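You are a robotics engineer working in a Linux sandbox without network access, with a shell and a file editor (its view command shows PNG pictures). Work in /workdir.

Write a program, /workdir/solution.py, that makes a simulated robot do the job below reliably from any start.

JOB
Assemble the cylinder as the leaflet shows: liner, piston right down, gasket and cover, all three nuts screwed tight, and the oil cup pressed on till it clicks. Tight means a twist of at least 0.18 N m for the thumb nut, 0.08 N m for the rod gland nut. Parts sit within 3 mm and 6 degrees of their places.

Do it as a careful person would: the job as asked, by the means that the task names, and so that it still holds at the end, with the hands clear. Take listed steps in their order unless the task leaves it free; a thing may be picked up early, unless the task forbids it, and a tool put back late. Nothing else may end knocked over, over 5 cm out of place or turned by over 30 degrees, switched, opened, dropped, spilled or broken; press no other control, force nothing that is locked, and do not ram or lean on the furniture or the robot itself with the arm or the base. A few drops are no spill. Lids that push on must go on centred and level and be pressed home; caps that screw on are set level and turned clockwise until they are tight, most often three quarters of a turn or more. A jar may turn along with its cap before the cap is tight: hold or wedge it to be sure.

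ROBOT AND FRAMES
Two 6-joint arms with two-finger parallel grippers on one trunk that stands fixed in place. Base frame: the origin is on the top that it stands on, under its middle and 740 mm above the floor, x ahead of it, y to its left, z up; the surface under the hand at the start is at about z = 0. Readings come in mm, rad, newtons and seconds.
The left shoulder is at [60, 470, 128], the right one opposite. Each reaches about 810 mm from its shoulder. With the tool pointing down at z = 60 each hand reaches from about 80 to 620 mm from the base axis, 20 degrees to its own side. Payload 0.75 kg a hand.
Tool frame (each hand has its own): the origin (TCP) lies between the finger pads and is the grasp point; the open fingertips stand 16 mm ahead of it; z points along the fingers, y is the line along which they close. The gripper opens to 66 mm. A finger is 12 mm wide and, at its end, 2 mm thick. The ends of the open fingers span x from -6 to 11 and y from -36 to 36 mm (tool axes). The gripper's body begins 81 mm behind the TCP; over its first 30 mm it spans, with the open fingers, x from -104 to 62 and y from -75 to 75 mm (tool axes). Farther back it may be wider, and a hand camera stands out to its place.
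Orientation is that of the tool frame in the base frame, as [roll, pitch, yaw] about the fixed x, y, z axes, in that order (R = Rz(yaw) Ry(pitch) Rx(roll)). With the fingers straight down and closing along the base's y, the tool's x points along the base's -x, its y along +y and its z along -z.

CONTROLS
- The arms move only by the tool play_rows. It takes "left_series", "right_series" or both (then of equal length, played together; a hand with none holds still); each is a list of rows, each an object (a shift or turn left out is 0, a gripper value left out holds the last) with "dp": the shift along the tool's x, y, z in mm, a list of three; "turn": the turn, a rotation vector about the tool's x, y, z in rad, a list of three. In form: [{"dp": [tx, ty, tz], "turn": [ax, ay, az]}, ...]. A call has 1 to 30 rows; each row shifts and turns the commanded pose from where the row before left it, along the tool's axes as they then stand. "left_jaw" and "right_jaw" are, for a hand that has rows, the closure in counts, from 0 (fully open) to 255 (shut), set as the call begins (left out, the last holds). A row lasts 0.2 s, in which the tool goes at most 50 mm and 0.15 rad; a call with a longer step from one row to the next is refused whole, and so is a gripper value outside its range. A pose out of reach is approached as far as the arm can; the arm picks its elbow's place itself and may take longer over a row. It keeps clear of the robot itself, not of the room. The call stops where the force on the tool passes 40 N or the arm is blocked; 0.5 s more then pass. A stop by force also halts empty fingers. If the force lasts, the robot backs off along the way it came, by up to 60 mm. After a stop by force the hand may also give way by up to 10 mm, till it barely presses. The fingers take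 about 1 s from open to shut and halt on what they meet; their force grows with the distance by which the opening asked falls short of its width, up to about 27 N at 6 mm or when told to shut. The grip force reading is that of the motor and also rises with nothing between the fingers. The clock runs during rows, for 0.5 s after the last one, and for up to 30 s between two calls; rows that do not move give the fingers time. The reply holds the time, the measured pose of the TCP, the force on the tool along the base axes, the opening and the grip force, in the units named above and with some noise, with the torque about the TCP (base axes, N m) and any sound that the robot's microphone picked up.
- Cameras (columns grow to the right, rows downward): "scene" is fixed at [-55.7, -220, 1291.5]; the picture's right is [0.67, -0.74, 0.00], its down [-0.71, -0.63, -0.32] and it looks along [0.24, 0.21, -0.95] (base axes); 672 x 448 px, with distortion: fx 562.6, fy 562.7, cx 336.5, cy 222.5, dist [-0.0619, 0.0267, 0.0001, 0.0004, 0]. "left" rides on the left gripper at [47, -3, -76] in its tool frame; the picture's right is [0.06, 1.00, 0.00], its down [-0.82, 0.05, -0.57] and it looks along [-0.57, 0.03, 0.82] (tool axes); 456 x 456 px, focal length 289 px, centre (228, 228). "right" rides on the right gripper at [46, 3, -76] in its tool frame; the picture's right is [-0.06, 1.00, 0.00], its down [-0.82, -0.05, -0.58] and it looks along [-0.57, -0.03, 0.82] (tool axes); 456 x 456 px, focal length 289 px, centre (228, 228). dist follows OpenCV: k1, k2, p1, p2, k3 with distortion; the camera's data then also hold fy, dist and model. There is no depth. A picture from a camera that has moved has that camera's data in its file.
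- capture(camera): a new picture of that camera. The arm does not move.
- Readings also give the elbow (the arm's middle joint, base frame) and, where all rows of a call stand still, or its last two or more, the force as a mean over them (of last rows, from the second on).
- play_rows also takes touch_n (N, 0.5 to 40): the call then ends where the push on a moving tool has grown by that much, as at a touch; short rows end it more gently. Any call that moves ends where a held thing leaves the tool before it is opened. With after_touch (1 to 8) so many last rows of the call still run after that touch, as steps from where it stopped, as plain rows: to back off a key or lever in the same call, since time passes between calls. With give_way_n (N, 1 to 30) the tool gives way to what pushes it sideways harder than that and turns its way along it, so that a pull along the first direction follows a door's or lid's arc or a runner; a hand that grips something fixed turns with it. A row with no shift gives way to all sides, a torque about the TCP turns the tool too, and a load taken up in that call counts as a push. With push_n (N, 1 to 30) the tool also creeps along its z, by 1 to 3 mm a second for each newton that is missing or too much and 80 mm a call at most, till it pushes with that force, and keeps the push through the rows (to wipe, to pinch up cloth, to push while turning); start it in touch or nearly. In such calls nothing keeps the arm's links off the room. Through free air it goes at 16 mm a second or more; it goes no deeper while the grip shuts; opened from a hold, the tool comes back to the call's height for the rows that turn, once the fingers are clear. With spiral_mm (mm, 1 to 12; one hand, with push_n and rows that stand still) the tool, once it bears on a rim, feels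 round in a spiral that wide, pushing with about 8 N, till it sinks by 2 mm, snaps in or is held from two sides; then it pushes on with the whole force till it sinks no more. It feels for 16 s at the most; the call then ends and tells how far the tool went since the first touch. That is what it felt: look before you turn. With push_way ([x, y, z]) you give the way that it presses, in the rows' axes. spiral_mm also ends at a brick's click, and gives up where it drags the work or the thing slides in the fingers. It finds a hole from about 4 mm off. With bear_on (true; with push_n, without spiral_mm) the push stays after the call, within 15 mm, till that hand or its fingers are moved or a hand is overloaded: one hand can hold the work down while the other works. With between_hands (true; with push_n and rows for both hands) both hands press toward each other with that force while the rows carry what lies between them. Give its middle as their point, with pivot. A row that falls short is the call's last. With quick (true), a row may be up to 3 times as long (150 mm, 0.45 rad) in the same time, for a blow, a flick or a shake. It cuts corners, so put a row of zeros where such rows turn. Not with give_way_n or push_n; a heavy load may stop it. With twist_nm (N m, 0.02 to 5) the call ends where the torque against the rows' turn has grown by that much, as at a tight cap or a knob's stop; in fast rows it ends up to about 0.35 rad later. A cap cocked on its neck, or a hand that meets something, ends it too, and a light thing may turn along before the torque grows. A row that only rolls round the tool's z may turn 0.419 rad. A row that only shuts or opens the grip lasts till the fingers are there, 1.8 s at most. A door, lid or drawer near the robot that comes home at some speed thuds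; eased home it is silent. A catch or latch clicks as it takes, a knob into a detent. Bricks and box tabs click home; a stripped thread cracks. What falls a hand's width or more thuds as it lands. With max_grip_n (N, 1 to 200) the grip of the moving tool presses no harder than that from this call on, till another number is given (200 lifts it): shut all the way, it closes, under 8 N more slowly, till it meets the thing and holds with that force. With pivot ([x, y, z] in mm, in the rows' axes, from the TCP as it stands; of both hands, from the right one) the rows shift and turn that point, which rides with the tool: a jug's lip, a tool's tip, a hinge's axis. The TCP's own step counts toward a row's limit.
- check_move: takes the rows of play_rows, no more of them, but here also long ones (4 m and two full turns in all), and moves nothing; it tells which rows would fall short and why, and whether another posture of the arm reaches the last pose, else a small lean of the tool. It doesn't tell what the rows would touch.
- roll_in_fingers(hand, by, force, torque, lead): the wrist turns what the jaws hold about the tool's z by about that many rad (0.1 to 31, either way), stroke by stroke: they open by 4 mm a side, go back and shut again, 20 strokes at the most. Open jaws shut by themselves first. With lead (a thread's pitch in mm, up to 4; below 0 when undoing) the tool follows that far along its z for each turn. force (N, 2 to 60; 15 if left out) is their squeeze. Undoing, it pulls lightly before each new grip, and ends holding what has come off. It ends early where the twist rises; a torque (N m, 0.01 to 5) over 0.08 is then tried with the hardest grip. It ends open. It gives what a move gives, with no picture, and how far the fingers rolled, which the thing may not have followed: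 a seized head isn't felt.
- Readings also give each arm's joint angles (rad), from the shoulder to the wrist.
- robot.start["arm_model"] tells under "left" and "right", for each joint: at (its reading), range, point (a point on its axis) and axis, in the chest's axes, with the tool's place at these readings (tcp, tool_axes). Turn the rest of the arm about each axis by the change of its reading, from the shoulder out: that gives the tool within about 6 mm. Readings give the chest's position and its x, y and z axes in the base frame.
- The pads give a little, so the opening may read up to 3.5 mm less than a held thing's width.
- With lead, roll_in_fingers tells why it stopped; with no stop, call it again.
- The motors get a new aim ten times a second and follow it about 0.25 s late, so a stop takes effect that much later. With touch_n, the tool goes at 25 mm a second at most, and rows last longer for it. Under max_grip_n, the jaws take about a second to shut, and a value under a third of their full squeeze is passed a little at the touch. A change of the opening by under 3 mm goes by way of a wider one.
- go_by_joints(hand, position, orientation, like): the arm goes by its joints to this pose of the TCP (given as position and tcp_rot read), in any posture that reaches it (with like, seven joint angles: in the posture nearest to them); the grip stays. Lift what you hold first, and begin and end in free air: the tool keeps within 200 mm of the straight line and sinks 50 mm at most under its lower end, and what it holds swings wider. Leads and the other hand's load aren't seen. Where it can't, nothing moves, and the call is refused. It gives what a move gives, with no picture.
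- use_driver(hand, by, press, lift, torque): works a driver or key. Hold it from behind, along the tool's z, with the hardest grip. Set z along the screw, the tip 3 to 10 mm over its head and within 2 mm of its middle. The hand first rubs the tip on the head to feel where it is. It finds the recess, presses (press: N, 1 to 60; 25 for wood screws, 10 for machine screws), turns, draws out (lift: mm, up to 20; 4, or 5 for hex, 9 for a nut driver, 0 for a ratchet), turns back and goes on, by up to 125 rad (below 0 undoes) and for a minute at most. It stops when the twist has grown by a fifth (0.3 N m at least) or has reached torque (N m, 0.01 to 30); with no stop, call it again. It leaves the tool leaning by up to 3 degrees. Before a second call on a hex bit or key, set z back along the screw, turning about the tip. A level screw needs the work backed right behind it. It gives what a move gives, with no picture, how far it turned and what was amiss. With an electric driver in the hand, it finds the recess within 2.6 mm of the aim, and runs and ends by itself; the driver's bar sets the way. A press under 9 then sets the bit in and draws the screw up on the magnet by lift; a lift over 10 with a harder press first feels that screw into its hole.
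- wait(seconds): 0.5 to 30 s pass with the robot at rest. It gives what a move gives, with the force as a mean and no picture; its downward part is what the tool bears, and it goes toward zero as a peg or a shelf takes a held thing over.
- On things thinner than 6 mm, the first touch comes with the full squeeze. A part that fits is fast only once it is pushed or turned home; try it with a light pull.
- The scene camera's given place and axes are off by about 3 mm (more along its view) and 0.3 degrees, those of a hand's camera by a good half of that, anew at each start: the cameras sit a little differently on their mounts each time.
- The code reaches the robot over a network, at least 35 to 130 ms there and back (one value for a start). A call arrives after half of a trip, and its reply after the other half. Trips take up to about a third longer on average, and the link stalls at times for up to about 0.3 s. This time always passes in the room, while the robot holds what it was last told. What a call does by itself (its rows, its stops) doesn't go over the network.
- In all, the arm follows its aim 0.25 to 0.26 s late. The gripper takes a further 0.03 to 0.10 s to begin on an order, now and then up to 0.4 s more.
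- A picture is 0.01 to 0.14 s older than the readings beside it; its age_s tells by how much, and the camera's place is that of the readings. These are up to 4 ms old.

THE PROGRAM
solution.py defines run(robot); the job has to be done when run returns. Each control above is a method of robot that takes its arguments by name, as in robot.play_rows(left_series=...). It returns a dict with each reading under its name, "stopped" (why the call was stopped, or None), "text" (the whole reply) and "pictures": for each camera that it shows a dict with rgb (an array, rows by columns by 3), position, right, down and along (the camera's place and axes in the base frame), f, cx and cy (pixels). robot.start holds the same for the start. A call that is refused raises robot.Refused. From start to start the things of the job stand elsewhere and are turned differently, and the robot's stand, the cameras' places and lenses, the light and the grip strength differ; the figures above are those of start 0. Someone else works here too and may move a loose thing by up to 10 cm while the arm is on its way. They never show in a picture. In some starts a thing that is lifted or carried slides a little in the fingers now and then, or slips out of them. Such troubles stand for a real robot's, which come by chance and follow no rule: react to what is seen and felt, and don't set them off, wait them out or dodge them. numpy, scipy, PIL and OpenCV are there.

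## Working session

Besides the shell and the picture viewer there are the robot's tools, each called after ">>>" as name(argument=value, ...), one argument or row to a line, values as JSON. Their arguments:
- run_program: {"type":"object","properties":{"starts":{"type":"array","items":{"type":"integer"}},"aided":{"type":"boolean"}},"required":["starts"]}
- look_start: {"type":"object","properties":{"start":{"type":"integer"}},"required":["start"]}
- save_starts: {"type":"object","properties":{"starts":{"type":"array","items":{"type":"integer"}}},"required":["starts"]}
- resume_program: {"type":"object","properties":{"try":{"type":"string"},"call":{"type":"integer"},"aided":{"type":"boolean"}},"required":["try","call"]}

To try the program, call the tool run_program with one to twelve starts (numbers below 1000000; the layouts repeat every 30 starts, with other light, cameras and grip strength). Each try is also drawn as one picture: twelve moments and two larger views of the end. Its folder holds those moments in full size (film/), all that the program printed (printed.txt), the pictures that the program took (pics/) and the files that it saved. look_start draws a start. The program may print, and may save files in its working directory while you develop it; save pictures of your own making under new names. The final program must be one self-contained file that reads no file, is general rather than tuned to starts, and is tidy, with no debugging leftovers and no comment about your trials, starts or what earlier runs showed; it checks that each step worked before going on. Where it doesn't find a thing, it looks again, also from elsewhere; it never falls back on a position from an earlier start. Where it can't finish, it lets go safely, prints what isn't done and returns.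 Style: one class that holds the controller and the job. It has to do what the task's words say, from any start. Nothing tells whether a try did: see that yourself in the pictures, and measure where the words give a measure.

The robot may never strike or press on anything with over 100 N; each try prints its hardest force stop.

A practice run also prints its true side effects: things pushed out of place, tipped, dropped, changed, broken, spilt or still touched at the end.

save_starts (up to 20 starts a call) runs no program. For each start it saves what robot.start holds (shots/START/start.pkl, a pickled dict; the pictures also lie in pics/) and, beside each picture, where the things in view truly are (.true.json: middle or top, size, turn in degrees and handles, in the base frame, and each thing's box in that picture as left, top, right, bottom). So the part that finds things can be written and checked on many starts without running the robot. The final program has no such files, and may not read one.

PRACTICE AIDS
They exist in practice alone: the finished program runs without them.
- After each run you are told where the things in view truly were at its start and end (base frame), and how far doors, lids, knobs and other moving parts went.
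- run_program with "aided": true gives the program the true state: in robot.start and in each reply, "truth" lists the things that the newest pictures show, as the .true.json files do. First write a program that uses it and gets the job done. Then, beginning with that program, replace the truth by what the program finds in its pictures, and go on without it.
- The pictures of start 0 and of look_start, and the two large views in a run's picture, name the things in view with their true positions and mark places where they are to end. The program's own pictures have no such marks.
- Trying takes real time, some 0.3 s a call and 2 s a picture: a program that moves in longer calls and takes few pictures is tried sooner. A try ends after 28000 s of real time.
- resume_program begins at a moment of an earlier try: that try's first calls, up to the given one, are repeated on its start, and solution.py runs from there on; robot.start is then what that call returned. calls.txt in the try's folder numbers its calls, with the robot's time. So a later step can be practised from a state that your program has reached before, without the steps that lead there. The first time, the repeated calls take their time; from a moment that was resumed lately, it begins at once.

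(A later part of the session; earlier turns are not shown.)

```bash
cd /workdir && cat src/c_vision.py src/d_kinematics.py src/e_parts.py
```

```text
# ---------------------------------------------------------------------------- pictures

MARGIN = 64
LEVEL = stiffness([20, 20, 0.01, 1e-5, 1e-5, 0.2])


def make_view(picture):
    pose = shift(picture["position"])
    u, _, v = np.linalg.svd(np.c_[picture["right"], picture["down"], picture["along"]])
    pose[:3, :3] = u @ v
    distorted = picture.get("dist") is not None
    tones = np.sqrt(picture["rgb"].astype(np.float32) + 10) * 16
    return Record(rgb=picture["rgb"], image=cv2.GaussianBlur(tones, (0, 0), 0.7), pose=pose, focal=picture["f"],
                  centre=np.array([picture["cx"], picture["cy"]]) - (0 if distorted else 0.5),
                  dist=picture["dist"][:2] if distorted else (0, 0),
                  free=np.ones(tones.shape[:2], bool), blockers=[], maps=None)


def pixels(view, points):
    """Where points in the camera's frame show in the picture."""
    flat = points[..., :2] / np.maximum(points[..., 2:], 1e-3)
    square = np.minimum((flat * flat).sum(-1, keepdims=True), 1)
    return flat * (1 + view.dist[0] * square + view.dist[1] * square ** 2) * view.focal + view.centre


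def project(view, points):
    return pixels(view, carry(inverse(view.pose), points))


def is_free(view, spots, border=1):
    height, width = view.free.shape
    inside = ((spots > border) & (spots < [width - 1 - border, height - 1 - border])).all(-1)
    index = np.where(inside[..., None], spots, 0).round().astype(int)
    return inside & view.free[index[..., 1], index[..., 0]]


def visible_edges(view, form, pose, blockers=()):
    """The outline points that can show: their places, pixels and normals in the picture."""
    eye = view.pose[:3, 3]
    points, tangents = outline(form, carry(inverse(pose), [eye])[0])
    local = inverse(view.pose) @ pose
    seen = carry(local, points)
    spots = pixels(view, seen)
    ahead = unit(pixels(view, carry(local, points + 0.05 * tangents)) - spots)
    points = carry(pose, points)
    shown = (seen[:, 2] > 15) & is_free(view, spots, 3)
    for other, where in [*view.blockers, *blockers]:
        into = inverse(where)
        shown[shown] = ~hidden(other, carry(into, points[shown]), carry(into, [eye])[0])
    return points[shown], spots[shown], ahead[shown, ::-1] * [1, -1]


def edge_candidates(view, spots, normals, reach):
    """The offsets and strengths of the four strongest edges along each normal."""
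    steps = np.arange(-reach - 1, reach + 1.01, 0.5)
    grid = spots[:, None] + steps[:, None] * normals[:, None]
    aside = (normals[:, ::-1] * [1, -1])[:, None]
    tones = sum(cv2.remap(view.image, (grid + k * aside).astype(np.float32), None, cv2.INTER_LINEAR,
                          borderMode=cv2.BORDER_REPLICATE) for k in (-1.5, 0, 1.5))
    slope = np.linalg.norm(tones[:, 4:] - tones[:, :-4], axis=2) / 6 * is_free(view, grid[:, 2:-2])
    before, here, after = slope[:, :-2], slope[:, 1:-1], slope[:, 2:]
    strength = np.where((here > before) & (here >= after) & (before > 0) & (after > 0), here, 0)
    offset = steps[3:-3] + 0.25 * np.clip((before - after) / np.minimum(before - 2 * here + after, -1e-6), -2, 2)
    best = np.argsort(-strength, 1)[:, :4]
    return np.take_along_axis(offset, best, 1), np.take_along_axis(strength, best, 1)


def associate(offsets, strengths, expected, spread):
    """Each point's likely edge offset, and how much it is trusted (0 to 1)."""
    weights = strengths ** 2 / (strengths ** 2 + 36) * np.sqrt(strengths / 6)
    weights = weights * np.exp(-0.5 * ((offsets - expected[:, None]) / spread) ** 2)
    total = weights.sum(1)
    return (weights * offsets).sum(1) / (total + 1e-9), total / (total + 0.15)


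def fit(views, forms, pose, prior, reaches=(5, 3, 2.5), blockers=(), anchor=None):
    """Moves the shapes, which share a pose, onto the pictures' edges; the prior ties it to the anchor."""
    anchor = pose if anchor is None else anchor
    for reach in reaches:
        rows = []
        for view, form in itertools.product(views, forms):
            points, spots, normals = visible_edges(view, form, pose, [
                *blockers, *((other, pose) for other in forms if other is not form)])
            if len(points):
                seen = carry(inverse(view.pose), points)
                pull = view.focal / seen[:, 2:] * np.c_[normals, -(normals * seen[:, :2]).sum(1) / seen[:, 2]]
                pull = pull @ view.pose[:3, :3].T
                rows.append(np.hstack([pull, np.cross(points - pose[:3, 3], pull),
                                       *edge_candidates(view, spots, normals, reach)]))
        if sum(map(len, rows)) < 8:
            return Record(pose=pose, score=0.0, count=0, information=np.zeros((6, 6)))
        rates, offsets, strengths = np.split(np.vstack(rows), [6, 10], 1)
        step, back = np.zeros(6), prior @ twist(pose, anchor)
        for spread in np.geomspace(reach / 1.5, max(reach / 6, 0.7), 6):
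            target, trust = associate(offsets, strengths, rates @ step, spread)
            weighted = rates.T * trust / max(spread, 1) ** 2
            step = np.linalg.solve(weighted @ rates + prior, weighted @ target + back)
        pose = twisted(pose, step)
    trust = associate(offsets, strengths, rates @ step, 0.7)[1]
    return Record(pose=pose, score=trust.mean(), count=len(trust), information=rates.T * trust @ rates)


def edge_maps(view):
    """For eight directions of the normal, how well each pixel looks like such an edge."""
    if view.maps is None:
        smooth = cv2.GaussianBlur(view.image, (0, 0), 0.7)
        dx, dy = cv2.Sobel(smooth, -1, 1, 0) / 8, cv2.Sobel(smooth, -1, 0, 1) / 8
        view.contrast = size = np.sqrt((dx ** 2 + dy ** 2).sum(2))
        maps = []
        for angle in np.arange(8) * np.pi / 8:
            across = np.linalg.norm(dx * np.cos(angle) + dy * np.sin(angle), axis=2)
            value = np.where(view.free, (across / (size + 1.5)) ** 4 * size / (size + 3), 0.15)
            maps.append(np.pad(cv2.GaussianBlur(value, (0, 0), 1.0), MARGIN, constant_values=0.15))
        view.maps = np.array(maps, np.float32)
    return view.maps


def level_point(view, spots, height):
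    """The points at this height that show at these pixels; far off for pixels above the horizon."""
    flat = (np.asarray(spots) - view.centre) / view.focal
    flat = flat / (1 + view.dist[0] * (flat * flat).sum(-1, keepdims=True))
    rays = np.insert(flat, 2, 1, axis=-1) @ view.pose[:3, :3].T
    return view.pose[:3, 3] + rays * (height - view.pose[2, 3]) / np.minimum(rays[..., 2:], -0.01)


def match(view, form, pose, reach):
    """Slides the outline across the picture; tells the best score and the pose, moved level, that has it."""
    points, spots, normals = visible_edges(view, form, pose)
    if len(spots) < 12:
        return 0.0, pose
    size = 2 * reach + 1
    windows = np.lib.stride_tricks.sliding_window_view(edge_maps(view), (size, size), (1, 2))
    column, row = spots.round().astype(int).T + MARGIN - reach
    bins = np.round(np.arctan2(normals[:, 1], normals[:, 0]) * 8 / np.pi).astype(int) % 8
    scores = windows[bins, row, column].sum(0) / (len(spots) + 10)
    by = np.array(np.unravel_index(scores.argmax(), scores.shape))[::-1] - reach
    middle = points.mean(0)
    return scores.max(), shift(level_point(view, project(view, [middle])[0] + by, middle[2]) - middle) @ pose


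def silhouette(view, blocks):
    """The pixels that convex blocks cover, each given by its corners in the base frame."""
    covered = np.zeros(view.free.shape, np.uint8)
    for block in blocks:
        seen = carry(inverse(view.pose), block)
        front, behind = seen[seen[:, 2] > 5], seen[seen[:, 2] <= 5]
        cuts = front[:, None] + (behind - front[:, None]) * ((front[:, 2:] - 5) / (front[:, 2:] - behind[:, 2]))[..., None]
        if len(front):
            spots = pixels(view, np.vstack([front, cuts.reshape(-1, 3)]))
            cv2.fillConvexPoly(covered, cv2.convexHull(spots.round().astype(np.int32)), 1)
    return covered


def peaks(values, count, radius):
    """The columns and rows of the highest places, no two of them close together."""
    values, found = values.astype(np.float32), []
    for _ in range(count):
        _, top, _, place = cv2.minMaxLoc(values)
        if top <= 0:
            break
        found.append(place)
        cv2.circle(values, place, radius, 0, -1)
    return np.array(found, int).reshape(-1, 2)


def top_view(view, values, height):
    """Samples a map of the picture on a level grid over the work area, 3 mm apart."""
    grid = np.stack(np.meshgrid(np.arange(0.0, 720, 3), np.arange(-480, 480, 3), height), -1)[:, :, 0]
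    spots = project(view, grid.reshape(-1, 3)).reshape(*grid.shape[:2], 2).astype(np.float32)
    return grid, cv2.remap(values.astype(np.float32), spots, None, cv2.INTER_LINEAR)


def spot_casting(view, forms):
    """Looks for the casting, and what else shares its frame, where the picture shows something like its blue foot."""
    rgb = view.rgb.astype(np.float32)
    blue = (rgb[..., 2] - rgb[..., 0]) / (rgb.sum(2) + 60)
    grid, blue = top_view(view, np.clip(blue - np.percentile(blue, 75) - 0.05, 0, 0.1), 19)
    best = Record(score=0.0, count=0)
    for column, row in peaks(cv2.GaussianBlur(blue, (0, 0), 14), 5, 30):
        tries = [match(view, CASTING, shift([*grid[row, column, :2], BOARD_TOP]) @ about(Z, yaw), 30)
                 for yaw in np.arange(45) * 8 * DEG]
        for _, pose in sorted(tries, key=lambda t: -t[0])[:3]:
            found = fit([view], forms, fit([view], [CASTING], pose, LEVEL, (5, 3)).pose, LEVEL, (8, 5, 3, 2))
            if found.count > 150 and found.score > best.score:
                best = found
        if best.score > 0.7:
            break
    return best


def spot_leaflet(views, casting):
    """Looks for the leaflet beyond the board."""
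    blockers = [(CASTING, casting)]
    tries = [match(views[0], LEAFLET, casting @ shift([ahead, aside, -BOARD_TOP]) @ about(Z, yaw * DEG), 22)
             for ahead in (160, 220, 280) for aside in (-160, -80, 0, 80, 160) for yaw in range(-21, 22, 2)]
    fits = [fit(views, [LEAFLET], pose, LEVEL, (8, 5, 3), blockers) for _, pose in sorted(tries, key=lambda t: -t[0])[:8]]
    return max(fits, key=lambda found: found.score)


def clutter(views, known, board, count):
    """The places on the table where the pictures show most edges that no known thing accounts for."""
    total, weight = 0, 0.2
    for view in views:
        edge_maps(view)
        rim = silhouette(view, [carry(board, BOARD.blocks[0])]) > silhouette(
            view, [carry(board, BOARD.blocks[0] * [0.985, 0.995, 0])])
        covered = rim | silhouette(view, [carry(pose, block) for form, pose in known for block in form.blocks])
        plain = cv2.dilate(covered | ~view.free, np.ones((7, 7))) == 0
        grid, shown = top_view(view, plain, 16)
        shown *= np.exp(-(np.linalg.norm(grid - view.pose[:3, 3], axis=2) / 450) ** 4)
        total = total + shown * top_view(view, np.clip(view.contrast / 4 - 0.8, 0, 1), 16)[1]
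        weight = weight + shown
    heaps = cv2.GaussianBlur(total / weight, (0, 0), 4.5)
    column, row = peaks((heaps - 0.05) * (heaps == cv2.dilate(heaps, np.ones((7, 7)))), count, 8).T
    return grid[row, column]


def attitudes(item, upright):
    """Turns of a part to try: standing, or else in any other way."""
    if not item.round:
        yaws = about(Z, np.arange(24) * 7.5 * DEG)
        tilts = [about(Y, np.array([0, 14, -14, 35, -35, 62, -62, 138, -138, 160, -160, 180]) * DEG),
                 about(X, np.array([14, -14, 35, -35, 60, -60, 158, -158]) * DEG)]
        return yaws if upright else (yaws[:, None] @ np.vstack(tilts)).reshape(-1, 4, 4)
    if upright:
        return np.eye(4)[None]
    index = np.arange(420 if item.form.high[2] > 60 else 130)
    return about(Z, index * np.pi * (3 - np.sqrt(5))) @ about(Y, np.arccos(np.linspace(1, -1, len(index))))


def loose(item, pose, spread):
    """A prior that lets a part shift by about spread mm, and turn to match."""
    return stiffness(np.array([1, 1, 1, 0.033, 0.033, 1e-3 if item.round else 0.033]) * spread, pose)


def evidence(found):
    return (found.score - 0.5) * found.count


def showing(views, place):
    """The views that show a place, the best first."""
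    ranges = np.array([np.linalg.norm(view.pose[:3, 3] - place) for view in views])
    rooms = np.array([is_free(view, project(view, place + 20 * np.vstack([np.eye(3), -np.eye(3)]))).mean()
                      for view in views])
    return [views[k] for k in np.argsort(ranges / (rooms + 0.01) ** 2) if rooms[k] > 0.3 and ranges[k] < 520][:6]


def colour_suits(views, item, pose):
    """Tells steel from brass and bronze, and these from the red gasket."""
    blocks = [carry(pose, block) for block in item.form.blocks]
    rgb = np.vstack([view.rgb[view.free & (silhouette(view, blocks) > 0)] for view in views])
    if not len(rgb) or item.form is PISTON:
        return len(rgb) > 0
    red, green, blue = rgb.T.astype(float)
    warmth = np.median((red - blue) / (red + blue + 20))
    is_red = np.median((green - blue) / (abs(red - blue) + 5)) < 0.33
    return warmth < 0.22 if item.name in ("liner", "thumb nut") else warmth > 0.16 and is_red == (item.form is GASKET)


def identify(views, item, place, turns, blockers):
    """The best fit of a part that rests about this place, in one of these turns."""
    views = showing(views, np.add(place, 15 * Z))
    poses = resting(item, place, turns)
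    fits = [Record(score=0.0, count=0)]
    for view in views[:3]:
        reach = (14 + item.bulk * 0.8) * view.focal / np.linalg.norm(view.pose[:3, 3] - place)
        tries = sorted((match(view, item.form, pose, int(min(reach, MARGIN))) for pose in poses), key=lambda t: -t[0])
        fits += [fit(views, [item.form], pose, loose(item, pose, 6), (7, 4, 2.5), blockers)
                 for score, pose in tries[:1 + len(turns) // 40] if score > 0.17]
    return max([found for found in fits if found.count == 0 or colour_suits(views[:3], item, found.pose)], key=evidence)
# ---------------------------------------------------------------------------- arm kinematics

JOINTS = [0, 1, 3, 4, 5, 6]
# What sets the true tool off from the read one: joint offsets, sag of shoulder and elbow, two link
# lengths, shift and lean of the arm's foot, shift and turn of the hand. These are their spreads.
ERROR_SPREADS = np.r_[[DEG] * 3, [3 * DEG] * 3, [0.7 * DEG] * 2, 2, 2, 7, 7, 3, [0.3 * DEG] * 2, [1.2] * 3, [0.3 * DEG] * 3]


def forward(arm, joints, lengths=None):
    """The tool's pose and the elbow's place at these joint readings."""
    upper, fore = arm.lengths[:2] if lengths is None else np.moveaxis(lengths, -1, 0)
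    waist, shoulder, elbow, roll, pitch, spin = np.moveaxis(joints * arm.senses, -1, 0)
    at_elbow = shift(arm.shoulder) @ about(Z, waist) @ about(Y, shoulder + arm.bend) @ along(Z, upper)
    at_wrist = at_elbow @ about(Y, elbow - arm.bend) @ along(Z, fore) @ about(Z, roll)
    return at_wrist @ about(Y, pitch) @ about(Z, spin) @ along(Z, arm.lengths[2]), at_elbow[..., :3, 3]


def backward(arm, pose):
    """The joint readings for a read pose; the arm is stretched toward one out of its reach."""
    upper, fore, hand = arm.lengths
    wrist = pose[..., :3, 3] - hand * pose[..., :3, 2] - arm.shoulder
    span = np.linalg.norm(wrist, axis=-1)
    fold = np.arccos(np.clip((span ** 2 - upper ** 2 - fore ** 2) / (2 * upper * fore), -1, 1))
    waist = np.arctan2(wrist[..., 1], wrist[..., 0])
    lean = np.arccos(wrist[..., 2] / span) - np.arctan2(fore * np.sin(fold), upper + fore * np.cos(fold))
    rest = about(Y, -lean - fold) @ about(Z, -waist) @ pose
    return arm.senses * np.stack([
        waist, lean - arm.bend, fold + arm.bend, np.arctan2(rest[..., 1, 2], rest[..., 0, 2]),
        tilt(rest), np.arctan2(rest[..., 2, 1], -rest[..., 2, 0])], -1)


def stretch(arm, joints):
    """How far out the wrist is, in units of half a metre; the shoulder's load goes with it."""
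    return (arm.lengths[0] * np.sin(joints[..., 1:2] + arm.bend)
            + arm.lengths[1] * np.sin(joints[..., 1:2] + joints[..., 2:3])) / 500


def lead(arm, joints, slack):
    """How far the aims lie from the joints; slack runs from -1 to 1 across each joint's dead band."""
    return slack * dead_band(arm, joints) - stretch(arm, joints) * [0, 0.5 * DEG, 0, 0, 0, 0]


def dead_band(arm, joints):
    """The half widths of the joints' friction, taken on the small side so as never to overshoot."""
    return (np.array([0.07, 0.05, 0.18, 0.06, 0.09, 0.07]) + stretch(arm, joints) * [0, 0.58, 0, 0, 0, 0]) * DEG


def true_pose(arm, joints, errors=None):
    """Where the tool truly is at these joint readings."""
    errors = arm.errors if errors is None else errors
    bent = joints + errors[..., :6]
    bent[..., 1:3] += errors[..., 6:8] * (stretch(arm, joints) - 1)
    tool = forward(arm, bent, arm.lengths[:2] + errors[..., 8:10])[0]
    foot = shift(arm.shoulder + errors[..., 10:13]) @ turn(errors[..., 13:15] @ [X, Y]) @ shift(-arm.shoulder)
    return foot @ tool @ shift(errors[..., 15:18]) @ turn(errors[..., 18:21])


def solve(arm, pose):
    """The joint readings at which the tool truly has this pose."""
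    joints = backward(arm, pose) - arm.errors[:6]
    for _ in range(4):
        ideal = forward(arm, joints + arm.errors[:6])[0]
        joints = backward(arm, pose @ inverse(true_pose(arm, joints)) @ ideal) - arm.errors[:6]
    return joints


def leeway(arm, joints):
    """The angle left to a joint limit, a straight elbow or wrist, or a shoulder so unloaded that it has play."""
    fold = joints[..., 2] - arm.bend + min(arm.errors[2], 0)
    limits = np.minimum(joints - arm.ranges[:, 0], arm.ranges[:, 1] - joints).min(-1)
    return np.min([limits - 0.08, fold - 0.27, joints[..., 4] - 0.3, 1.5 * (stretch(arm, joints)[..., 0] - 0.25)], axis=0)


def spaced(arm, route):
    """Close joint readings along a route, and how far the tool has gone or turned at each."""
    fine = np.vstack([route[:1]] + [np.linspace(a, b, 31)[1:] for a, b in zip(route, route[1:])])
    poses = forward(arm, fine)[0]
    steps = twist(poses[:-1], poses[1:])
    lengths = np.maximum(np.linalg.norm(steps[:, :3], axis=1), 290 * np.linalg.norm(steps[:, 3:], axis=1))
    return fine, np.r_[0, np.cumsum(lengths + 1e-6)]


def resampled(fine, gone, marks):
    return np.stack([np.interp(marks, gone, column) for column in fine.T], 1)


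def calibrate(arm):
    """Fits the arm's errors to its sightings of the casting, most closely to those in the latest posture."""
    joints = np.array([s.joints for s in arm.sightings])
    seen = np.array([s.seen for s in arm.sightings])
    casting = np.array([s.casting for s in arm.sightings])
    apart = np.linalg.norm((joints - joints[-1]) * [3, 3, 2, 1, 1, 0.5], axis=1)
    age = np.arange(len(joints))[::-1]
    slack = 0.04 + 0.3 * np.tanh(apart) + 0.1 * np.tanh(age / 3)
    whiten = np.array([np.linalg.inv(np.linalg.cholesky(s.scatter + np.diag([k ** 2] * 3 + [(k / 200) ** 2] * 3)))
                       for s, k in zip(arm.sightings, slack)])
    probes = np.vstack([np.zeros(len(ERROR_SPREADS)), np.diag(ERROR_SPREADS) * 1e-3])
    for round_ in range(5):
        misses = twist(casting, true_pose(arm, joints, (arm.errors + probes)[:, None]) @ arm.mount @ seen)
        misses = np.einsum("nij,knj->kni", whiten, misses)
        trust = 1 / np.sqrt(1 + (misses[0] ** 2).sum(1) / 25 * (round_ > 1))
        misses = (misses * trust[:, None]).reshape(len(probes), -1)
        rates = (misses[1:] - misses[0]) / 1e-3
        normal = rates @ rates.T + np.eye(len(rates))
        arm.errors = arm.errors - ERROR_SPREADS * np.linalg.solve(
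            normal, rates @ misses[0] + arm.errors / ERROR_SPREADS)
    arm.doubts = (np.linalg.cholesky(np.linalg.inv(normal)) * ERROR_SPREADS[:, None]).T




# ---------------------------------------------------------------------------- the parts

def hold(height, width, bite, lean=180, yaws=(0,)):
    """A way to hold a part: at this height and across this width, the fingertips reaching bite mm past it,
    the tool leaning by up to lean degrees from the part's axis and turned to one of the yaws. With a bite
    below 0 the fingertips go on from there till they feel the ground."""
    return Record(frame=along(Z, height) @ about(Z, np.pi / 2), height=height, width=width, bite=bite,
                  yaws=np.array(yaws) * DEG, leans=[angle * DEG for angle in range(-165, 181, 15) if abs(angle) <= lean])


def pinch(thickness):
    """The hold on a plate's long side, across its thickness."""
    way = hold(0, thickness, 5, 75, (0, 180))
    way.frame = shift([21, 0, thickness / 2]) @ about(Y, np.pi / 2) @ about(Z, np.pi / 2)
    return way


def part(name, form, seat, hover, entry, caught, holds, release=0.0, lean=45, twist=0.0):
    """seat: its place on the casting. hover, entry, caught, release: the heights above the seat at which it clears
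    what stands about, begins to go in, is surely in, and must be let go. It is fitted in the first of the holds,
    the tool leaning by up to lean degrees. twist: the torque that makes a nut tight."""
    is_round = abs(form.high[0] - form.high[1]) < 1
    return Record(name=name, form=form, seat=np.array(seat, float), hover=hover, entry=entry, caught=caught,
                  holds=holds, release=release, lean=lean * DEG, twist=twist, round=is_round,
                  spins=about(Z, np.arange(24) * 15 * DEG if is_round else np.array([0, np.pi])),
                  bulk=7.0 if form is PISTON else form.high[2] / 2, pose=None, last_seen=None, fitted=False)


def parts_list():
    return [part("liner", LINER, (0, 0, 14), 78, 56.1, 25, [hold(at, 37.7, 7) for at in (49, 28, 9)], release=20),
            part("piston", PISTON, (0, 0, 14), 78, 56.1, 8,
                 [hold(88, 8, 8, 105), *[hold(at, 8, 4, 105) for at in (65, 45, 28)]]),
            part("gasket", GASKET, (0, 0, 70.1), 60, 17.1, 12,
                 [hold(1, 56, 5, 45), hold(1, 56, -4, 15), pinch(2)], release=7.5),
            part("cover", COVER, (0, 0, 72.1), 62, 41.4, 4,
                 [hold(14.5, 21.6, 4.5, 30, range(0, 180, 15)), hold(4.5, 56, 2.7), pinch(6.7)]),
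            *[part("thumb nut", THUMB_NUT, (*stud, 79.3), 32, 7.9, 6.9,
                   [hold(19, 25.4, 5), hold(17, 25.4, 3)], lean=0, twist=0.18) for stud in STUDS],
            part("gland nut", GLAND_NUT, (0, 0, 91), 44, 22.5, 6,
                 [hold(10, 24.2, 4.5), hold(7.5, 24.2, 2.5)], lean=0, twist=0.08),
            part("oil cup", OIL_CUP, (*NIPPLE, 48.5), 46, 8.4, 10, [hold(21, 19.5, 5)], lean=15)]


def grasps(arm, item, spare):
    """The ways in which this arm may hold a part, each with the part's pose in the tool; the open fingers
    stand spare mm wider than it."""
    found = []
    for way in item.holds:
        way = Record(**vars(way), gap=min(way.width + spare, FULL_GAP))
        for lean, yaw in itertools.product(way.leans, way.yaws):
            pad = [-arm.errors[15] if item.twist and lean == 0 else 2.5, 0, FINGERTIP - way.bite]
            tool = way.frame @ about(Z, yaw) @ about(Y, -lean) @ DOWN @ inverse(shift(pad))
            found.append(Record(arm=arm, hold=way, lean=lean, grip=inverse(tool),
                                fits=way.height == item.holds[0].height and abs(lean) <= item.lean))
    return found


def resting(item, places, turns):
    """The part's poses when it rests on these places in these turns."""
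    poses = turns @ along(Z, -item.bulk)
    return shift(places) @ along(Z, -carry(poses, np.vstack(item.form.blocks))[..., 2].min(-1)) @ poses


def jaw_counts(gap):
    return int(np.clip(round(255 * (1 - gap / FULL_GAP)), 0, 255))


STAND_OFF = 55.0
LIFT = 35.0
SPIN_LIMIT = 2.85
Setback = RuntimeError
```

```bash
cd /workdir && cat src/f_moving.py
```

```text
class CylinderAssembly:
    """The controller of both arms and the job."""

    def __init__(self, robot):
        self.robot = robot
        self.parts = parts_list()
        self.casting = None
        self.board = None
        self.leaflet = None
        self.heard = set()
        self.random = np.random.default_rng(0)
        self.arms = [self.make_arm(side, robot.start) for side in ("left", "right")]
        self.note(robot.start)
        for arm in self.arms:
            self.find_mount(arm, robot.start["pictures"][arm.side])

    # ------------------------------------------------------------------------ moving

    @staticmethod
    def make_arm(side, start):
        model = start["arm_model"][side]
        points = np.array([*np.array(model["point"])[[1, 3, 5]], model["tcp"]])
        upper = points[1] - points[0]
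        sense = np.sign(model["axis"][0][2])
        return Record(side=side, shoulder=points[0] + start["chest position"],
                      lengths=np.linalg.norm(np.diff(points, axis=0), axis=1),
                      bend=np.arctan2(upper @ np.cross(model["axis"][1], Z), upper[2]) - model["at"][1],
                      senses=np.array([sense, 1, 1, sense, 1, sense]), ranges=np.array(model["range"])[JOINTS],
                      errors=np.zeros(len(ERROR_SPREADS)), doubts=np.diag(ERROR_SPREADS), sightings=[],
                      slack=np.zeros(6), mount_score=-1.0, parked=False, held=None, hold=None, grip=None)

    def note(self, reply):
        """Takes over the readings of a reply."""
        for arm in self.arms:
            pose = shift(reply[f"{arm.side}_position"])
            pose[:3, :3] = Rotation.from_euler("xyz", reply[f"{arm.side}_tcp_rot"]).as_matrix()
            arm.joints = backward(arm, pose)
            arm.gap = reply[f"{arm.side}_finger_gap"]
            arm.force = np.array(reply[f"{arm.side}_force"])
        if "snap" in str(reply.get("heard")):
            self.heard.add("snap")
        return reply

    @staticmethod
    def tool(arm):
        return true_pose(arm, arm.joints)

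    def follow(self, arm, path, gap=None, rest=1, **options):
        """Plays a path of joint readings, leading each joint by its friction; tells why it stopped."""
        if gap is not None:
            options[f"{arm.side}_jaw"] = jaw_counts(gap)
        for first in range(0, len(path), 30 - rest):
            points = np.vstack([arm.joints, path[first:first + 30 - rest]])
            bands, slacks = dead_band(arm, points), [arm.slack]
            for step, band in zip(np.diff(points, axis=0), bands[1:]):
                slacks.append(np.clip(slacks[-1] + step * [1, 8, 4, 1, 1, 1] / band, -1, 1))
            poses = forward(arm, points + lead(arm, points, np.array(slacks)))[0]
            rows = [{"dp": step[:3].tolist(), "turn": step[3:].tolist()}
                    for step in twist(np.eye(4), inverse(poses[:-1]) @ poses[1:])]
            reply = self.note(self.robot.play_rows(
                **{f"{arm.side}_series": rows + [{"dp": [0, 0, 0]}] * rest}, **options))
            moved = arm.joints - points[0]
            if reply["stopped"] or "out of reach" in reply["text"]:
                arm.slack = np.zeros(6)
                return reply["stopped"] or "out of reach"
            arm.slack = np.clip(slacks[-1] + (points[-1] - arm.joints) / bands[-1], -1, 1)
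            sliding = (abs(moved) > 0.15 * DEG) & (slacks[-1] * (points[-1] - points[-2]) > 0)
            arm.slack[sliding] = np.sign(slacks[-1][sliding])
        return None

    def glide(self, arm, pose, pace=12.0, **options):
        """Moves the tool along a straight line, by about pace mm a row."""
        start = self.tool(arm)
        by = twist(start, pose)
        count = int(np.ceil(max(np.linalg.norm(by[:3]) / pace, np.linalg.norm(by[3:]) / 0.08, 1)))
        path = solve(arm, twisted(start, np.outer(np.arange(1, count + 1) / count, by)))
        return self.follow(arm, path, **options)

    def steer(self, arm, frame, by, **options):
        """Makes a small twist of a frame fixed in the tool, sparing a joint that would have to reverse."""
        here = self.tool(arm) @ frame
        weights = 1 / np.array([0.3, 0.3, 1.2, 0.5 * DEG, 0.5 * DEG, 0.3 * DEG])
        rates = twist(here, true_pose(arm, arm.joints + 1e-5 * np.eye(6)) @ frame) * weights / 1e-5
        choices = []
        for spared in ((), (1,), (2,)):
            step, used = np.zeros(6), np.setdiff1d(range(6), spared)
            step[used] = np.linalg.lstsq(rates[used].T, by * weights, rcond=None)[0]
            crossing = abs(np.sign(step) - arm.slack) * (step != 0) * dead_band(arm, arm.joints)
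            doubt = np.minimum(0.4 * crossing, 3 * abs(step))[1:3, None] * rates[1:3]
            choices.append((((step @ rates - by * weights) ** 2).sum() + (doubt ** 2).sum(), step))
        step = min(choices, key=lambda choice: choice[0])[1]
        count = int(np.linalg.norm(by[:3]) / 4) + 1
        return self.follow(arm, arm.joints + np.outer(np.arange(1, count + 1) / count, step), rest=0, **options)

    def set_gap(self, arm, gap, **options):
        self.note(self.robot.play_rows(**{f"{arm.side}_series": [{"dp": [0, 0, 0]}] * 2,
                                          f"{arm.side}_jaw": jaw_counts(gap)}, **options))

    def fixtures(self):
        fixed = [(POST, np.eye(4))] + [(ARM_BASE, shift(arm.shoulder * [1, 1, 0])) for arm in self.arms]
        if self.board is not None:
            fixed += [(CASTING, self.casting)] + [(form, self.board) for form in (BOARD, REST_BLOCKS, WALL)]
        if self.leaflet is not None:
            fixed.append((LEAFLET, self.leaflet))
        return fixed

    def under(self, point):
        """The place on the table, the board or the casting that lies under a point."""
        column = np.c_[np.tile(point[:2], (120, 1)), np.arange(120) + 0.5]
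        inside = np.min([depth_outside(form, pose, column) for form, pose in (
            (BOARD, self.board), (GASKET_REST, self.board), (CASTING, self.casting))], axis=0) < 0
        return np.r_[point[:2], (column[:, 2] + 0.5)[inside].max(initial=0)]

    def standing(self, but=None):
        """The shapes and poses of the parts that are known and not in a hand."""
        return [(item.form, item.pose) for item in self.parts
                if item.pose is not None and item is not but and all(arm.held is not item for arm in self.arms)]

    def missing(self):
        return [item for item in self.parts if item.pose is None]

    def floor(self):
        """The height that the hands keep above while some part may be anywhere."""
        return max([BOARD_TOP + item.form.high[2] for item in self.missing()], default=0)

    def clearance(self, arm, joints, gap, load=None, but=None):
        """The least distance of hand, forearm and load (a shape and its pose in the tool) from anything."""
        tools = true_pose(arm, joints)
        spheres = hand_spheres(gap)
        if load is not None:
            spheres = np.vstack([spheres, np.pad(carry(load[1], load[0].edges[::2, :3]), ((0, 0), (0, 1)))])
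        points = carry(tools, spheres[:, :3])
        forearm = np.linspace(points[:, len(hand_spheres(gap)) - 1], forward(arm, joints)[1], 5, axis=1)[:, 1:]
        points = np.concatenate([points, forearm], 1)
        radii = np.r_[spheres[:, 3], [45] * 4]
        flat = points.reshape(-1, 3)
        distance = flat[:, 2] - (self.floor() if but is None else 0)
        for form, pose in self.fixtures() + self.standing(but):
            corners = carry(pose, np.vstack(form.blocks))
            near = ((flat > corners.min(0) - 75) & (flat < corners.max(0) + 75)).all(1)
            distance[near] = np.minimum(distance[near], depth_outside(form, pose, flat[near]))
        return (distance.reshape(len(joints), -1) - radii).min(1)

    def travel(self, arm, goal, gap=None, homing=False):
        """Takes the arm to these joint readings."""
        if not self.try_travel(arm, goal, gap, homing):
            raise Setback("no clear way for the arm")

    def try_travel(self, arm, goal, gap, homing=False):
        """Takes the arm to these joint readings on the shortest way found that is clear; tells if there is one."""
        for other in self.arms:
            if other is not arm and not other.parked and not homing:
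                self.park(other)
        width = arm.gap if gap is None else max(gap, arm.gap)
        for margin, detours in ((22, 0), (22, 60), (13, 0), (13, 120), (6, 120)):
            route = self.find_route(arm, goal, width, margin, detours)
            if route is not None:
                break
        else:
            return False
        arm.parked = False
        fine, gone = spaced(arm, route)
        count = int(gone[-1] / 32) + 1
        speeds = np.r_[0.4, np.ones(count), 0.6, 0.25] if count > 1 else np.ones(2)
        stopped = self.follow(arm, resampled(fine, gone, np.cumsum(speeds) / speeds.sum() * gone[-1]), gap)
        if stopped:
            raise Setback(f"the arm was stopped on its way: {stopped}")
        return True

    def park(self, arm):
        """Takes the hand out to its side, clear of the work and of the scene camera's view."""
        side = np.sign(arm.shoulder[1])
        pose = shift(arm.shoulder + [200, -side * 40, 100]) @ about(Z, -side * 0.4) @ DOWN
        self.travel(arm, backward(arm, pose), None if arm.held else FULL_GAP, homing=True)
        arm.parked = True

    def find_route(self, arm, goal, gap, margin, detours):
        """A chain of joint readings that keeps a margin, which may dwindle toward both ends."""
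        load = (arm.held.form, arm.grip) if arm.held else None
        ends = np.array([arm.joints, goal])
        tools = true_pose(arm, ends)
        least = self.clearance(arm, ends, gap, load) - 1.5

        def is_clear(joints):
            away = twist(tools[:, None], true_pose(arm, joints))
            wanted = np.minimum((least[:, None] + 0.12 * np.linalg.norm(away[..., :3], axis=2)).min(0), margin)
            return self.clearance(arm, joints, gap, load) >= wanted

        lifts = np.array([along(Z, up) @ tools @ along(Z, -back) for up, back in (
            (0, 25), (0, 60), (25, 0), (50, 0), (80, 0), (120, 0), (170, 0))]).reshape(-1, 4, 4)
        noise = self.random.normal([0, -0.8, 0.2, 0, 0, 0], [0.5, 0.6, 0.8, 0.3, 0.8, 0.3], (detours, 6))
        between = ends[0] + self.random.uniform(-0.2, 1.2, (detours, 1)).clip(0, 1) * (ends[1] - ends[0])
        stops = np.vstack([solve(arm, lifts), between + np.geomspace(0.05, 0.7, detours)[:, None] * noise])
        stops = stops[leeway(arm, stops) > -0.05]
        stops = np.vstack([ends, stops[is_clear(stops)]])
        costs = np.linalg.norm((stops[:, None] - stops) * [6, 6, 4, 2, 2, 1], axis=2) + 0.1
        checked = set()
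        for _ in range(150):
            before = dijkstra(costs, indices=0, return_predecessors=True)[1]
            if before[1] < 0:
                return None
            chain = [1]
            while chain[0]:
                chain.insert(0, before[chain[0]])
            for leg in set(zip(chain, chain[1:])) - checked:
                fine, gone = spaced(arm, stops[list(leg)])
                if not is_clear(resampled(fine, gone, np.linspace(0, gone[-1], int(gone[-1] / 10) + 3))).all():
                    costs[leg] = np.inf
                    break
                checked.add(leg)
            else:
                return stops[chain]
        return None
```

```bash
cd /workdir && cat src/g_looking.py src/h_planning.py
```

```text
    # ------------------------------------------------------------------------ looking

    def find_mount(self, arm, picture):
        """Finds where the hand's camera sits from where the fingers show in its picture."""
        view = make_view(picture)
        view.pose = inverse(forward(arm, arm.joints)[0]) @ view.pose
        fingers = max((fit([view], [finger_edges(arm.gap)], shift(start), stiffness([5] * 3 + [1e-4] * 3), (9, 5, 3, 2))
                       for start in itertools.product((-4, -2, 0, 2, 4), (-2, 0, 2), (-3, 0, 3))), key=evidence)
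        if fingers.score > arm.mount_score:
            arm.mount, arm.mount_score = inverse(fingers.pose) @ view.pose, fingers.score

    def look(self, arm):
        """A picture from the hand, which also serves to correct the arm's readings."""
        before = arm.joints
        self.note(self.robot.wait(seconds=0.5))
        arm.slack = np.clip(arm.slack + (before - arm.joints) / dead_band(arm, before), -1, 1)
        view = make_view(self.robot.capture(camera=arm.side)["pictures"][arm.side])
        view.joints, view.pose = arm.joints, arm.mount
        view.free = cv2.dilate(silhouette(view, finger_blocks(arm.gap)), np.ones((5, 5))) == 0
        view.pose = self.tool(arm) @ arm.mount
        view.gauge = self.gauge(arm, view)
        view.pose = self.tool(arm) @ arm.mount
        return view

    def gauge(self, arm, view):
        """Finds the casting in the view, from afar with its board, and corrects the arm's errors or, if the
        casting has been pushed, its place."""
        over = np.linalg.norm(twist(self.casting, self.tool(arm))[:2]) < 70 and len(arm.sightings) > 2
        forms = [CASTING] if over else [CASTING, displaced(BOARD, inverse(self.casting) @ self.board)]
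        doubts = twist(self.casting, true_pose(arm, arm.joints, arm.errors + arm.doubts) @ arm.mount
                       @ inverse(view.pose) @ self.casting)
        prior = np.linalg.inv(4 * doubts.T @ doubts + np.diag([0.6 ** 2] * 3 + [0.003 ** 2] * 3))
        held = [(arm.held.form, self.tool(arm) @ arm.grip)] if arm.held else []
        practised = len(arm.sightings) > 2
        reaches = (6, 4, 2.5) if practised else (12, 8, 5, 3, 2.5)
        found = fit([view], forms, self.casting, prior, reaches, self.standing() + held)
        if found.score < 0.7 and found.count > 70:
            prior = np.linalg.inv(np.linalg.inv(prior) + np.diag([10, 10, 0, 0, 0, 0.05]) ** 2)
            astray = practised and found.score < 0.55
            tries = [match(view, CASTING, self.casting @ about(Z, yaw * DEG), 60)
                     for yaw in (range(-56, 57, 7) if astray else [0])]
            starts = [pose for _, pose in sorted(tries, key=lambda t: -t[0])[:3]]
            if astray and found.count > 150:
                starts.append(getattr(spot_casting(view, [CASTING]), "pose", self.casting))
            fits = []
            for start in starts:
                blockers = held + [(form, self.carried(pose, start)) for form, pose in self.standing()]
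                start = fit([view], [CASTING], start, prior, (10, 6), blockers).pose
                fits.append(fit([view], forms[:1] if practised else forms, start, prior, (12, 8, 5, 3, 2.5),
                                blockers, self.casting))
            wider = max(fits, key=evidence)
            if wider.score > max(found.score + 0.08, 0.68) and wider.count > 70:
                found = wider
                if practised:
                    self.move_casting(twisted(self.casting, twist(self.casting, found.pose) * [1, 1, 0, 0, 0, 1]))
        if found.score > 0.63 and found.count > (30 if practised else 150):
            arm.sightings.append(Record(
                joints=arm.joints, seen=inverse(view.pose) @ found.pose, casting=self.casting,
                scatter=np.linalg.inv(found.information / 3 + stiffness([100] * 3 + [1] * 3))))
            calibrate(arm)
        return found

    def carried(self, pose, casting):
        """A part's pose once the casting has been pushed to a new place."""
        local = inverse(self.casting) @ pose
        return casting @ local if abs(local[:2, 3]).max() < 58 else pose

    def move_casting(self, pose):
        """Notes a new place of the casting, and of the parts on it."""
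        for item in self.parts:
            if item.pose is not None:
                item.pose = self.carried(item.pose, pose)
        self.casting = pose

    def see_grip(self, arm):
        """Measures how the held part sits in the fingers."""
        item, view = arm.held, self.look(arm)
        view = Record(**{**vars(view), "pose": arm.mount, "free": np.ones_like(view.free), "blockers": [
            (shape(*(piece(corners=block) for block in finger_blocks(arm.gap))), np.eye(4))]})
        pads = (arm.grip @ arm.hold.frame)[:3, 3]
        lever = np.eye(6)
        lever[:3, 3:] = -np.cross(pads - arm.grip[:3, 3], np.eye(3)).T
        prior = lever.T @ stiffness(np.r_[2, 0.3, 2, np.array([0.2, 0.2, 1.5] if item.twist else [0.6, 3, 1.5]) * DEG]) @ lever
        found = fit([view], [item.form], arm.grip, prior, (8, 5, 3, 2.5))
        if found.score < 0.7:
            prior = lever.T @ stiffness([4, 0.5, 4, DEG, 6 * DEG, 3 * DEG]) @ lever
            slid = max((fit([view], [item.form], shift(pads + slide) @ about(Y, angle) @ shift(-pads) @ arm.grip,
                            prior, (10, 6, 4, 2.5))
                        for slide in (0 * Z, 5 * Z, 5 * X, -5 * X) for angle in np.arange(-2, 3) * 10 * DEG), key=evidence)
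            found = slid if slid.score > found.score + 0.08 else found
        if found.score > 0.6:
            arm.grip = found.pose
        return found

    def screens(self, item):
        """What may hide a part; it is taken a little lower, so as not to hide a flush edge."""
        return [(form, along(Z, -1.5) @ pose) for form, pose in [(CASTING, self.casting), *self.standing(item)]]

    def sight(self, arm, item, rise=0.7):
        """Measures a part afresh in a new picture, given how far its height is in doubt; tells if it was seen."""
        lean = DEG if tilt(item.pose) > DEG else 0.05 * DEG
        view, screens = self.look(arm), self.screens(item)
        prior = stiffness([4, 4, rise] + [np.inf] * 3) + stiffness(
            [np.inf] * 3 + [lean, lean, 1e-3 if item.round else 0.05], item.pose)
        found = fit([view], [item.form], item.pose, prior, (10, 6, 3, 2.5), screens)
        if found.score < 0.68:
            start = match(view, item.form, item.pose, 45)[1]
            found = max(found, fit([view], [item.form], start, prior, (6, 3, 2.5), screens), key=evidence)
        if found.score > 0.57 and found.count > 15:
            item.pose = found.pose
            return True
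        return False

    def on_seat(self, item, views):
        """The best fit of a part over its seat, as high as it may be caught; the lowest where they fit alike."""
        seat, screens = self.seat(item), self.screens(item)
        prior = stiffness([0.4, 0.4, 0.4, DEG, DEG, 1e-3 if item.round else DEG])
        fits = [fit(views, [item.form], along(Z, height) @ seat, prior, (8, 5, 3, 2.5), screens)
                for height in np.arange(0, item.entry + 4, 2.5)]
        best = max(fits, key=evidence)
        return fits[0] if fits[0].count > 15 and fits[0].score > best.score - 0.05 else best

    def settled(self, item, views, pose):
        """The part's best fit near a pose; it is taken to stand flat on the ground unless it plainly doesn't."""
        middle = along(Z, item.bulk)
        place = (pose @ middle)[:3, 3]
        views, screens = showing(views, place), self.screens(item)
        nudges = turn(np.array([0 * X, X, -X, Y, -Y]) * min(0.2, 6 / item.form.high[2]))
        best = max((fit(views, [item.form], start, loose(item, start, 4), (5, 3, 2.5), screens)
                    for start in pose @ middle @ nudges @ inverse(middle)), key=evidence)
        if tilt(pose) < 20 * DEG:
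            flat = shift(self.under(place)) @ swing(pose[:3, 2], Z) @ shift(-pose[:3, 3]) @ pose
            flat = fit(views, [item.form], flat, LEVEL, (5, 3, 2.5), screens)
            if flat.score > best.score - 0.03:
                return flat.pose
        if item.name in ("liner", "gasket") and tilt(best.pose) > np.pi / 2:
            return best.pose @ middle @ DOWN @ inverse(middle)
        return best.pose

    def heaps(self, views, count):
        """The places where the views show something that is not accounted for."""
        known = [thing for thing in self.fixtures() + self.standing() if thing[0] is not BOARD and thing[0] is not WALL]
        return [self.under(place) for place in clutter(views, known, self.board, count)]

    def has_room(self, item, pose):
        """Whether the part can have this pose, or would be sunk in the table or in another thing."""
        points = carry(pose, item.form.edges[:, :3])
        middle = (pose @ along(Z, item.bulk))[None, :3, 3]
        return (points[:, 2].min() > -6 and all(depth_outside(*thing, points).min() > -6 for thing in self.fixtures())
                and all(depth_outside(*thing, points).min() > -2 and depth_outside(*thing, middle) > 4
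                        for thing in self.standing()))

    def locate(self, views, hints=()):
        """Looks in the views for the missing parts, first as standing, then in any way and closely."""
        for upright, spare in ((True, 6), (False, 2)):
            kinds = {item.name: item for item in self.missing() if not upright or item.last_seen is None}.values()
            if not kinds:
                continue
            least = 0.73 if upright else 0.6 if hints or len(kinds) == 1 else 0.7
            finds = [(identify(views, item, place, attitudes(item, upright), self.screens(item)), item.name)
                     for place in [*hints, *self.heaps(views, len(kinds) + spare)] for item in kinds]
            for found, name in sorted(finds, key=lambda find: -evidence(find[0])):
                item = next((item for item in self.missing() if item.name == name), None)
                if item and found.score > least and found.count > 40 and self.has_room(item, found.pose):
                    item.pose = self.settled(item, views, found.pose)
                    if not upright or tilt(item.pose) > 0.01:
                        self.examine(item, views)

    def examine(self, item, views):
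        """Looks closely at a part just found, tries every way in which it may lie, and drops a false find."""
        middle = carry(item.pose, [Z * item.bulk])[0]
        views, screens = showing(views + self.views_of(middle, [200, 200]), middle), self.screens(item)
        own = fit(views, [item.form], item.pose, loose(item, item.pose, 4), (5, 3, 2.5), screens)
        other = identify(views, item, self.under(middle), attitudes(item, False), screens)
        best = other if other.score > own.score + 0.02 and evidence(other) > evidence(own) else own
        item.pose = self.settled(item, views, best.pose) if best.score > 0.58 else None

    def views_of(self, point, distances, arm=None, steep=40 * DEG, aim=30 * DEG):
        """Pictures of a point from different sides, taken by the given or else the nearer hand."""
        arm = arm or min(self.arms, key=lambda arm: np.linalg.norm(arm.shoulder - point))
        views = []
        for distance in distances:
            eyes = [view.pose[:3, 3] for view in views]
            goals = (self.viewpoint(arm, point, distance + extra, steep, eyes, aim) for extra in (0, 40, 80, 140))
            if any(goal is not None and self.try_travel(arm, goal, FULL_GAP) for goal in goals):
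                views.append(self.look(arm))
        return views

    def overview(self, arm):
        """Pictures of this arm's side of the work area."""
        side = np.sign(arm.shoulder[1])
        return [view for x, y, steep in ((0, 200, 20), (100, 200, 25), (30, 280, 20)) for view in self.views_of(
            carry(self.board, [(x, side * y, 0)])[0], [340], arm, steep * DEG, 15 * DEG)]

    def survey(self):
        """Finds casting and leaflet, gauges both arms on the casting, and finds the parts."""
        for arm in self.arms:
            self.park(arm)
            if arm.mount_score < 0.85:
                self.find_mount(arm, self.robot.capture(camera=arm.side)["pictures"][arm.side])
        scene = make_view(self.robot.capture(camera="scene")["pictures"]["scene"])
        found = max((spot_casting(view, [CASTING, BOARD]) for view in (
            scene, make_view(self.robot.start["pictures"]["scene"]))), key=lambda found: found.score)
        if found.score < 0.55:
            raise Setback("the casting is not in sight")
        self.casting = self.board = found.pose
        self.leaflet = spot_leaflet([scene], self.casting).pose
        views = []
        for arm in self.arms[::-1]:
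            taken = self.views_of(self.casting[:3, 3] + 40 * Z, [260, 210, 210], arm, 45 * DEG)
            while len(arm.sightings) < 3 and len(taken) < 7:
                taken += self.views_of(self.casting[:3, 3] + 40 * Z, [300, 240], arm, 35 * DEG)
            if len(arm.sightings) < 2:
                raise Setback(f"the {arm.side} hand's camera does not find the casting")
            taken += self.overview(arm)
            for view in taken:
                view.pose = true_pose(arm, view.joints) @ arm.mount
            views += taken
        self.leaflet = fit(views, [LEAFLET], self.leaflet, LEVEL, (12, 8, 5, 3), [(CASTING, self.casting)]).pose
        self.search(views)

    def search(self, views):
        """Finds the missing parts in these views, or else in closer ones of what is not accounted for."""
        visited = []
        self.locate(views)
        while self.missing() and len(visited) < 3:
            places = [place for place in self.heaps(views, 6)
                      if all(np.linalg.norm(place - seen) > 40 for seen in visited)]
            if not places:
                break
            visited.append(places[0])
            self.locate(views + self.views_of(places[0] + 10 * Z, [200, 200]), places[:1])

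    def find_again(self, item):
        """Looks for a part on its seat, around where it was last seen, everywhere, and on the casting."""
        views = []
        if item.last_seen is not None:
            place = self.under(item.last_seen)
            views = self.views_of(place, [230, 230])
            found = self.on_seat(item, views)
            if found.score > 0.75 and found.count > 40 and np.linalg.norm(place - self.seat(item)[:3, 3]) < 100:
                item.pose = found.pose
            self.locate(views, [place])
            if item.pose is None:
                views += self.views_of(place, [340, 340], steep=20 * DEG, aim=15 * DEG)
                self.locate(views)
        if item.pose is None:
            views += [view for arm in self.arms for view in self.overview(arm) + self.views_of(
                self.casting[:3, 3] - 90 * X, [300], arm, 20 * DEG, 15 * DEG)]
            self.search(views)
        if item.pose is None:
            views += [view for arm in self.arms for view in self.views_of(self.casting[:3, 3] + 30 * Z, [230, 230], arm)]
            spots = carry(self.casting, np.vstack([0 * Z, ring(45, 0, count=8)[:, :3]]))
            self.locate(views, [self.under(spot) for spot in spots])
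        if item.pose is None:
            raise Setback(f"the {item.name} is not to be found")

    # ------------------------------------------------------------------------ planning

    def strain(self, arm, poses, gap, but=None, room=1.5, spin=0.0):
        """A cost for each series of tool poses (... x n x 4 x 4), infinite if it cannot be taken."""
        series = poses.reshape(-1, *poses.shape[-3:])
        cost = np.full(len(series), np.inf)
        slant = 0.45 if but is None or but.round else 0.8
        plausible = np.flatnonzero((series[:, 0, 2, 2] < -0.45) & (abs(series[:, 0, 2, 1]) < slant))
        for first in range(0, len(plausible), 400):
            chosen = plausible[first:first + 400]
            joints = solve(arm, series[chosen].reshape(-1, 4, 4)).reshape(len(chosen), -1, 6)
            free = leeway(arm, joints).min(1)
            able = (free > 0) & (abs(np.diff(joints, axis=1)).max((1, 2), initial=0) < 1.2)
            if able.any():
                joints = joints[able]
                clear = self.clearance(arm, joints.reshape(-1, 6), gap, but=but).reshape(len(joints), -1).min(1)
                wrist = joints[:, 0, 3] ** 2 + (joints[:, 0, 5] * arm.senses[5] - spin) ** 2
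                cost[chosen[able]] = np.where(
                    clear > room, 3 * np.exp(-free[able] / 0.12) + 3 * np.exp(-clear / 4) + 0.15 * wrist, np.inf)
        return cost.reshape(poses.shape[:-3])

    def pick_costs(self, item, grasp, poses):
        """The costs of taking up, or setting down, a part that has these poses."""
        tools = poses @ inverse(grasp.grip)
        ways = np.stack([tools @ along(Z, -back) for back in (0, 20, STAND_OFF)] + [along(Z, LIFT) @ tools], -3)
        return self.strain(grasp.arm, ways, grasp.hold.gap, item) + 2 * (1 + tools[..., 2, 2]) + 3 * (grasp.hold.bite < 0)

    def fit_costs(self, item, grasp):
        """The costs of fitting a part, for each of the turns that it may have on its seat."""
        tools = self.seat(item) @ item.spins @ inverse(grasp.grip)
        ways = np.stack([along(Z, height) @ tools for height in np.linspace(item.release, item.hover, 3)], -3)
        return 2 * self.strain(grasp.arm, ways, min(grasp.hold.width + 8, FULL_GAP), item, room=0.5,
                               spin=-5.0 if item.twist else 0.0) + 2 * abs(grasp.lean) - 1.5 * bool(item.twist)

    def free_places(self, item):
        """Poses in which the part may be let go for a new grip, their costs, and the index of the one that each
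        comes to rest in. A part that is far from upright may also be laid down, or let fall over."""
        spots = carry(self.board, [(x, y, 0) for x in (-150, -50, 15, 80) for y in (-270, -200, -130, 130, 200, 270)])
        spots = np.array([self.under(spot) for spot in spots])
        spots = spots[np.argsort(np.linalg.norm(spots - item.pose[:3, 3], axis=1))]
        radius = item.form.high[0] + 12
        things = [thing for thing in self.fixtures() + self.standing(item) if thing[0] is not BOARD]
        spots = [spot for spot in spots if all(self.under(spot + radius * way)[2] == spot[2] for way in (X, Y, -X, -Y))
                 and all(depth_outside(form, pose, spot[None] + 3 * Z) > radius + 20 for form, pose in things)]
        headings = about(Z, np.arange(12) * 30 * DEG)
        turns = np.eye(4)[None] if item.round else headings
        ends = np.arange(len(turns))
        if tilt(item.pose) > 40 * DEG:
            spots = spots[:7]
            tilts = (90, 120) if item.round else (40,)
            ends = np.r_[ends, np.tile(np.arange(12) + item.round, len(tilts))]
            turns = np.vstack([turns, *(headings @ about(Y, angle * DEG) for angle in tilts)])
        places = resting(item, np.reshape(spots, (-1, 1, 3)), turns).reshape(-1, 4, 4)
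        ends = np.add.outer(np.arange(len(spots)) * len(turns), ends).ravel()
        corners = carry(places[ends], np.vstack(item.form.blocks))
        room = np.min([depth_outside(form, pose, corners.reshape(-1, 3)) for form, pose in things], axis=0)
        room = room.reshape(corners.shape[:2]).min(1)
        return places, np.where(room > 4, 4 + 3 * (ends != np.arange(len(ends))) + 20 * np.exp(-room / 10), np.inf), ends

    def plan(self, item):
        """The first step of the best way to the part's seat: a grasp, the part's pose as that grasp takes
        it, and a place to set it down at for a new grip (None if it can go straight to its seat)."""
        for spare in (22, 9):
            options = [grasp for arm in self.arms for grasp in grasps(arm, item, spare)]
            taking = np.array([self.pick_costs(item, grasp, item.pose @ item.spins) for grasp in options])
            if taking.min() < np.inf:
                break
        fitting = np.array([self.fit_costs(item, grasp).min() if grasp.fits else np.inf for grasp in options])
        onward = fitting
        if (taking.min(1) + fitting).min() > 7:
            places, tolls, ends = self.free_places(item)
            places = places[:, None] @ item.spins[::2 if item.round else 1]
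            table = np.array([self.pick_costs(item, grasp, places) for grasp in options])
            for _ in range(3):
                via = table + (tolls + (table.min(2) + onward[:, None]).min(0)[ends])[:, None]
                onward = np.minimum(fitting, via.min((1, 2), initial=np.inf))
        best = np.argmin(taking.min(1) + onward)
        if taking[best].min() + onward[best] == np.inf:
            self.lose(item)
            raise Setback(f"no hand can get at the {item.name}")
        place = None if onward[best] == fitting[best] else places.reshape(-1, 4, 4)[via[best].argmin()]
        return options[best], item.pose @ item.spins[taking[best].argmin()], place

    def viewpoint(self, arm, point, distance, steep, unlike=(), aim=30 * DEG):
        """Joint readings from which the hand's camera sees a point, if possible from a new side; steep and
        aim are the line of sight's angles to the vertical and to the fingers."""
        yaws, leans = (grid.ravel() for grid in np.meshgrid(np.arange(24) * 15 * DEG, np.arange(-25, 40, 12) * DEG))
        target = arm.mount[:3, 3] + distance * np.array([-np.sin(aim), 0, np.cos(aim)])
        tools = shift(point) @ about(Z, yaws) @ about(Y, -leans) @ DOWN @ shift(-target)
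        cost = self.strain(arm, tools[:, None], FULL_GAP, room=20) + 2 * (leans + aim - steep) ** 2
        eyes = (tools @ arm.mount)[:, :3, 3]
        for eye in unlike:
            cost += 3 * np.exp(-np.linalg.norm(unit(eyes - point) - unit(eye - point), axis=1) / 0.4)
        return solve(arm, tools[cost.argmin()]) if cost.min() < np.inf else None

    def seat(self, item):
        return self.casting @ shift(item.seat)

    def height(self, item, pose, aside=3.5):
        """How high a part with this pose is over its seat; infinite if it is not upright over it."""
        miss = twist(self.seat(item), pose)
        turned = not item.round and abs(np.sin(miss[5])) > 0.1
        return np.inf if np.linalg.norm(miss[:2]) > aside or tilt(pose) > 10 * DEG or turned else miss[2]
```

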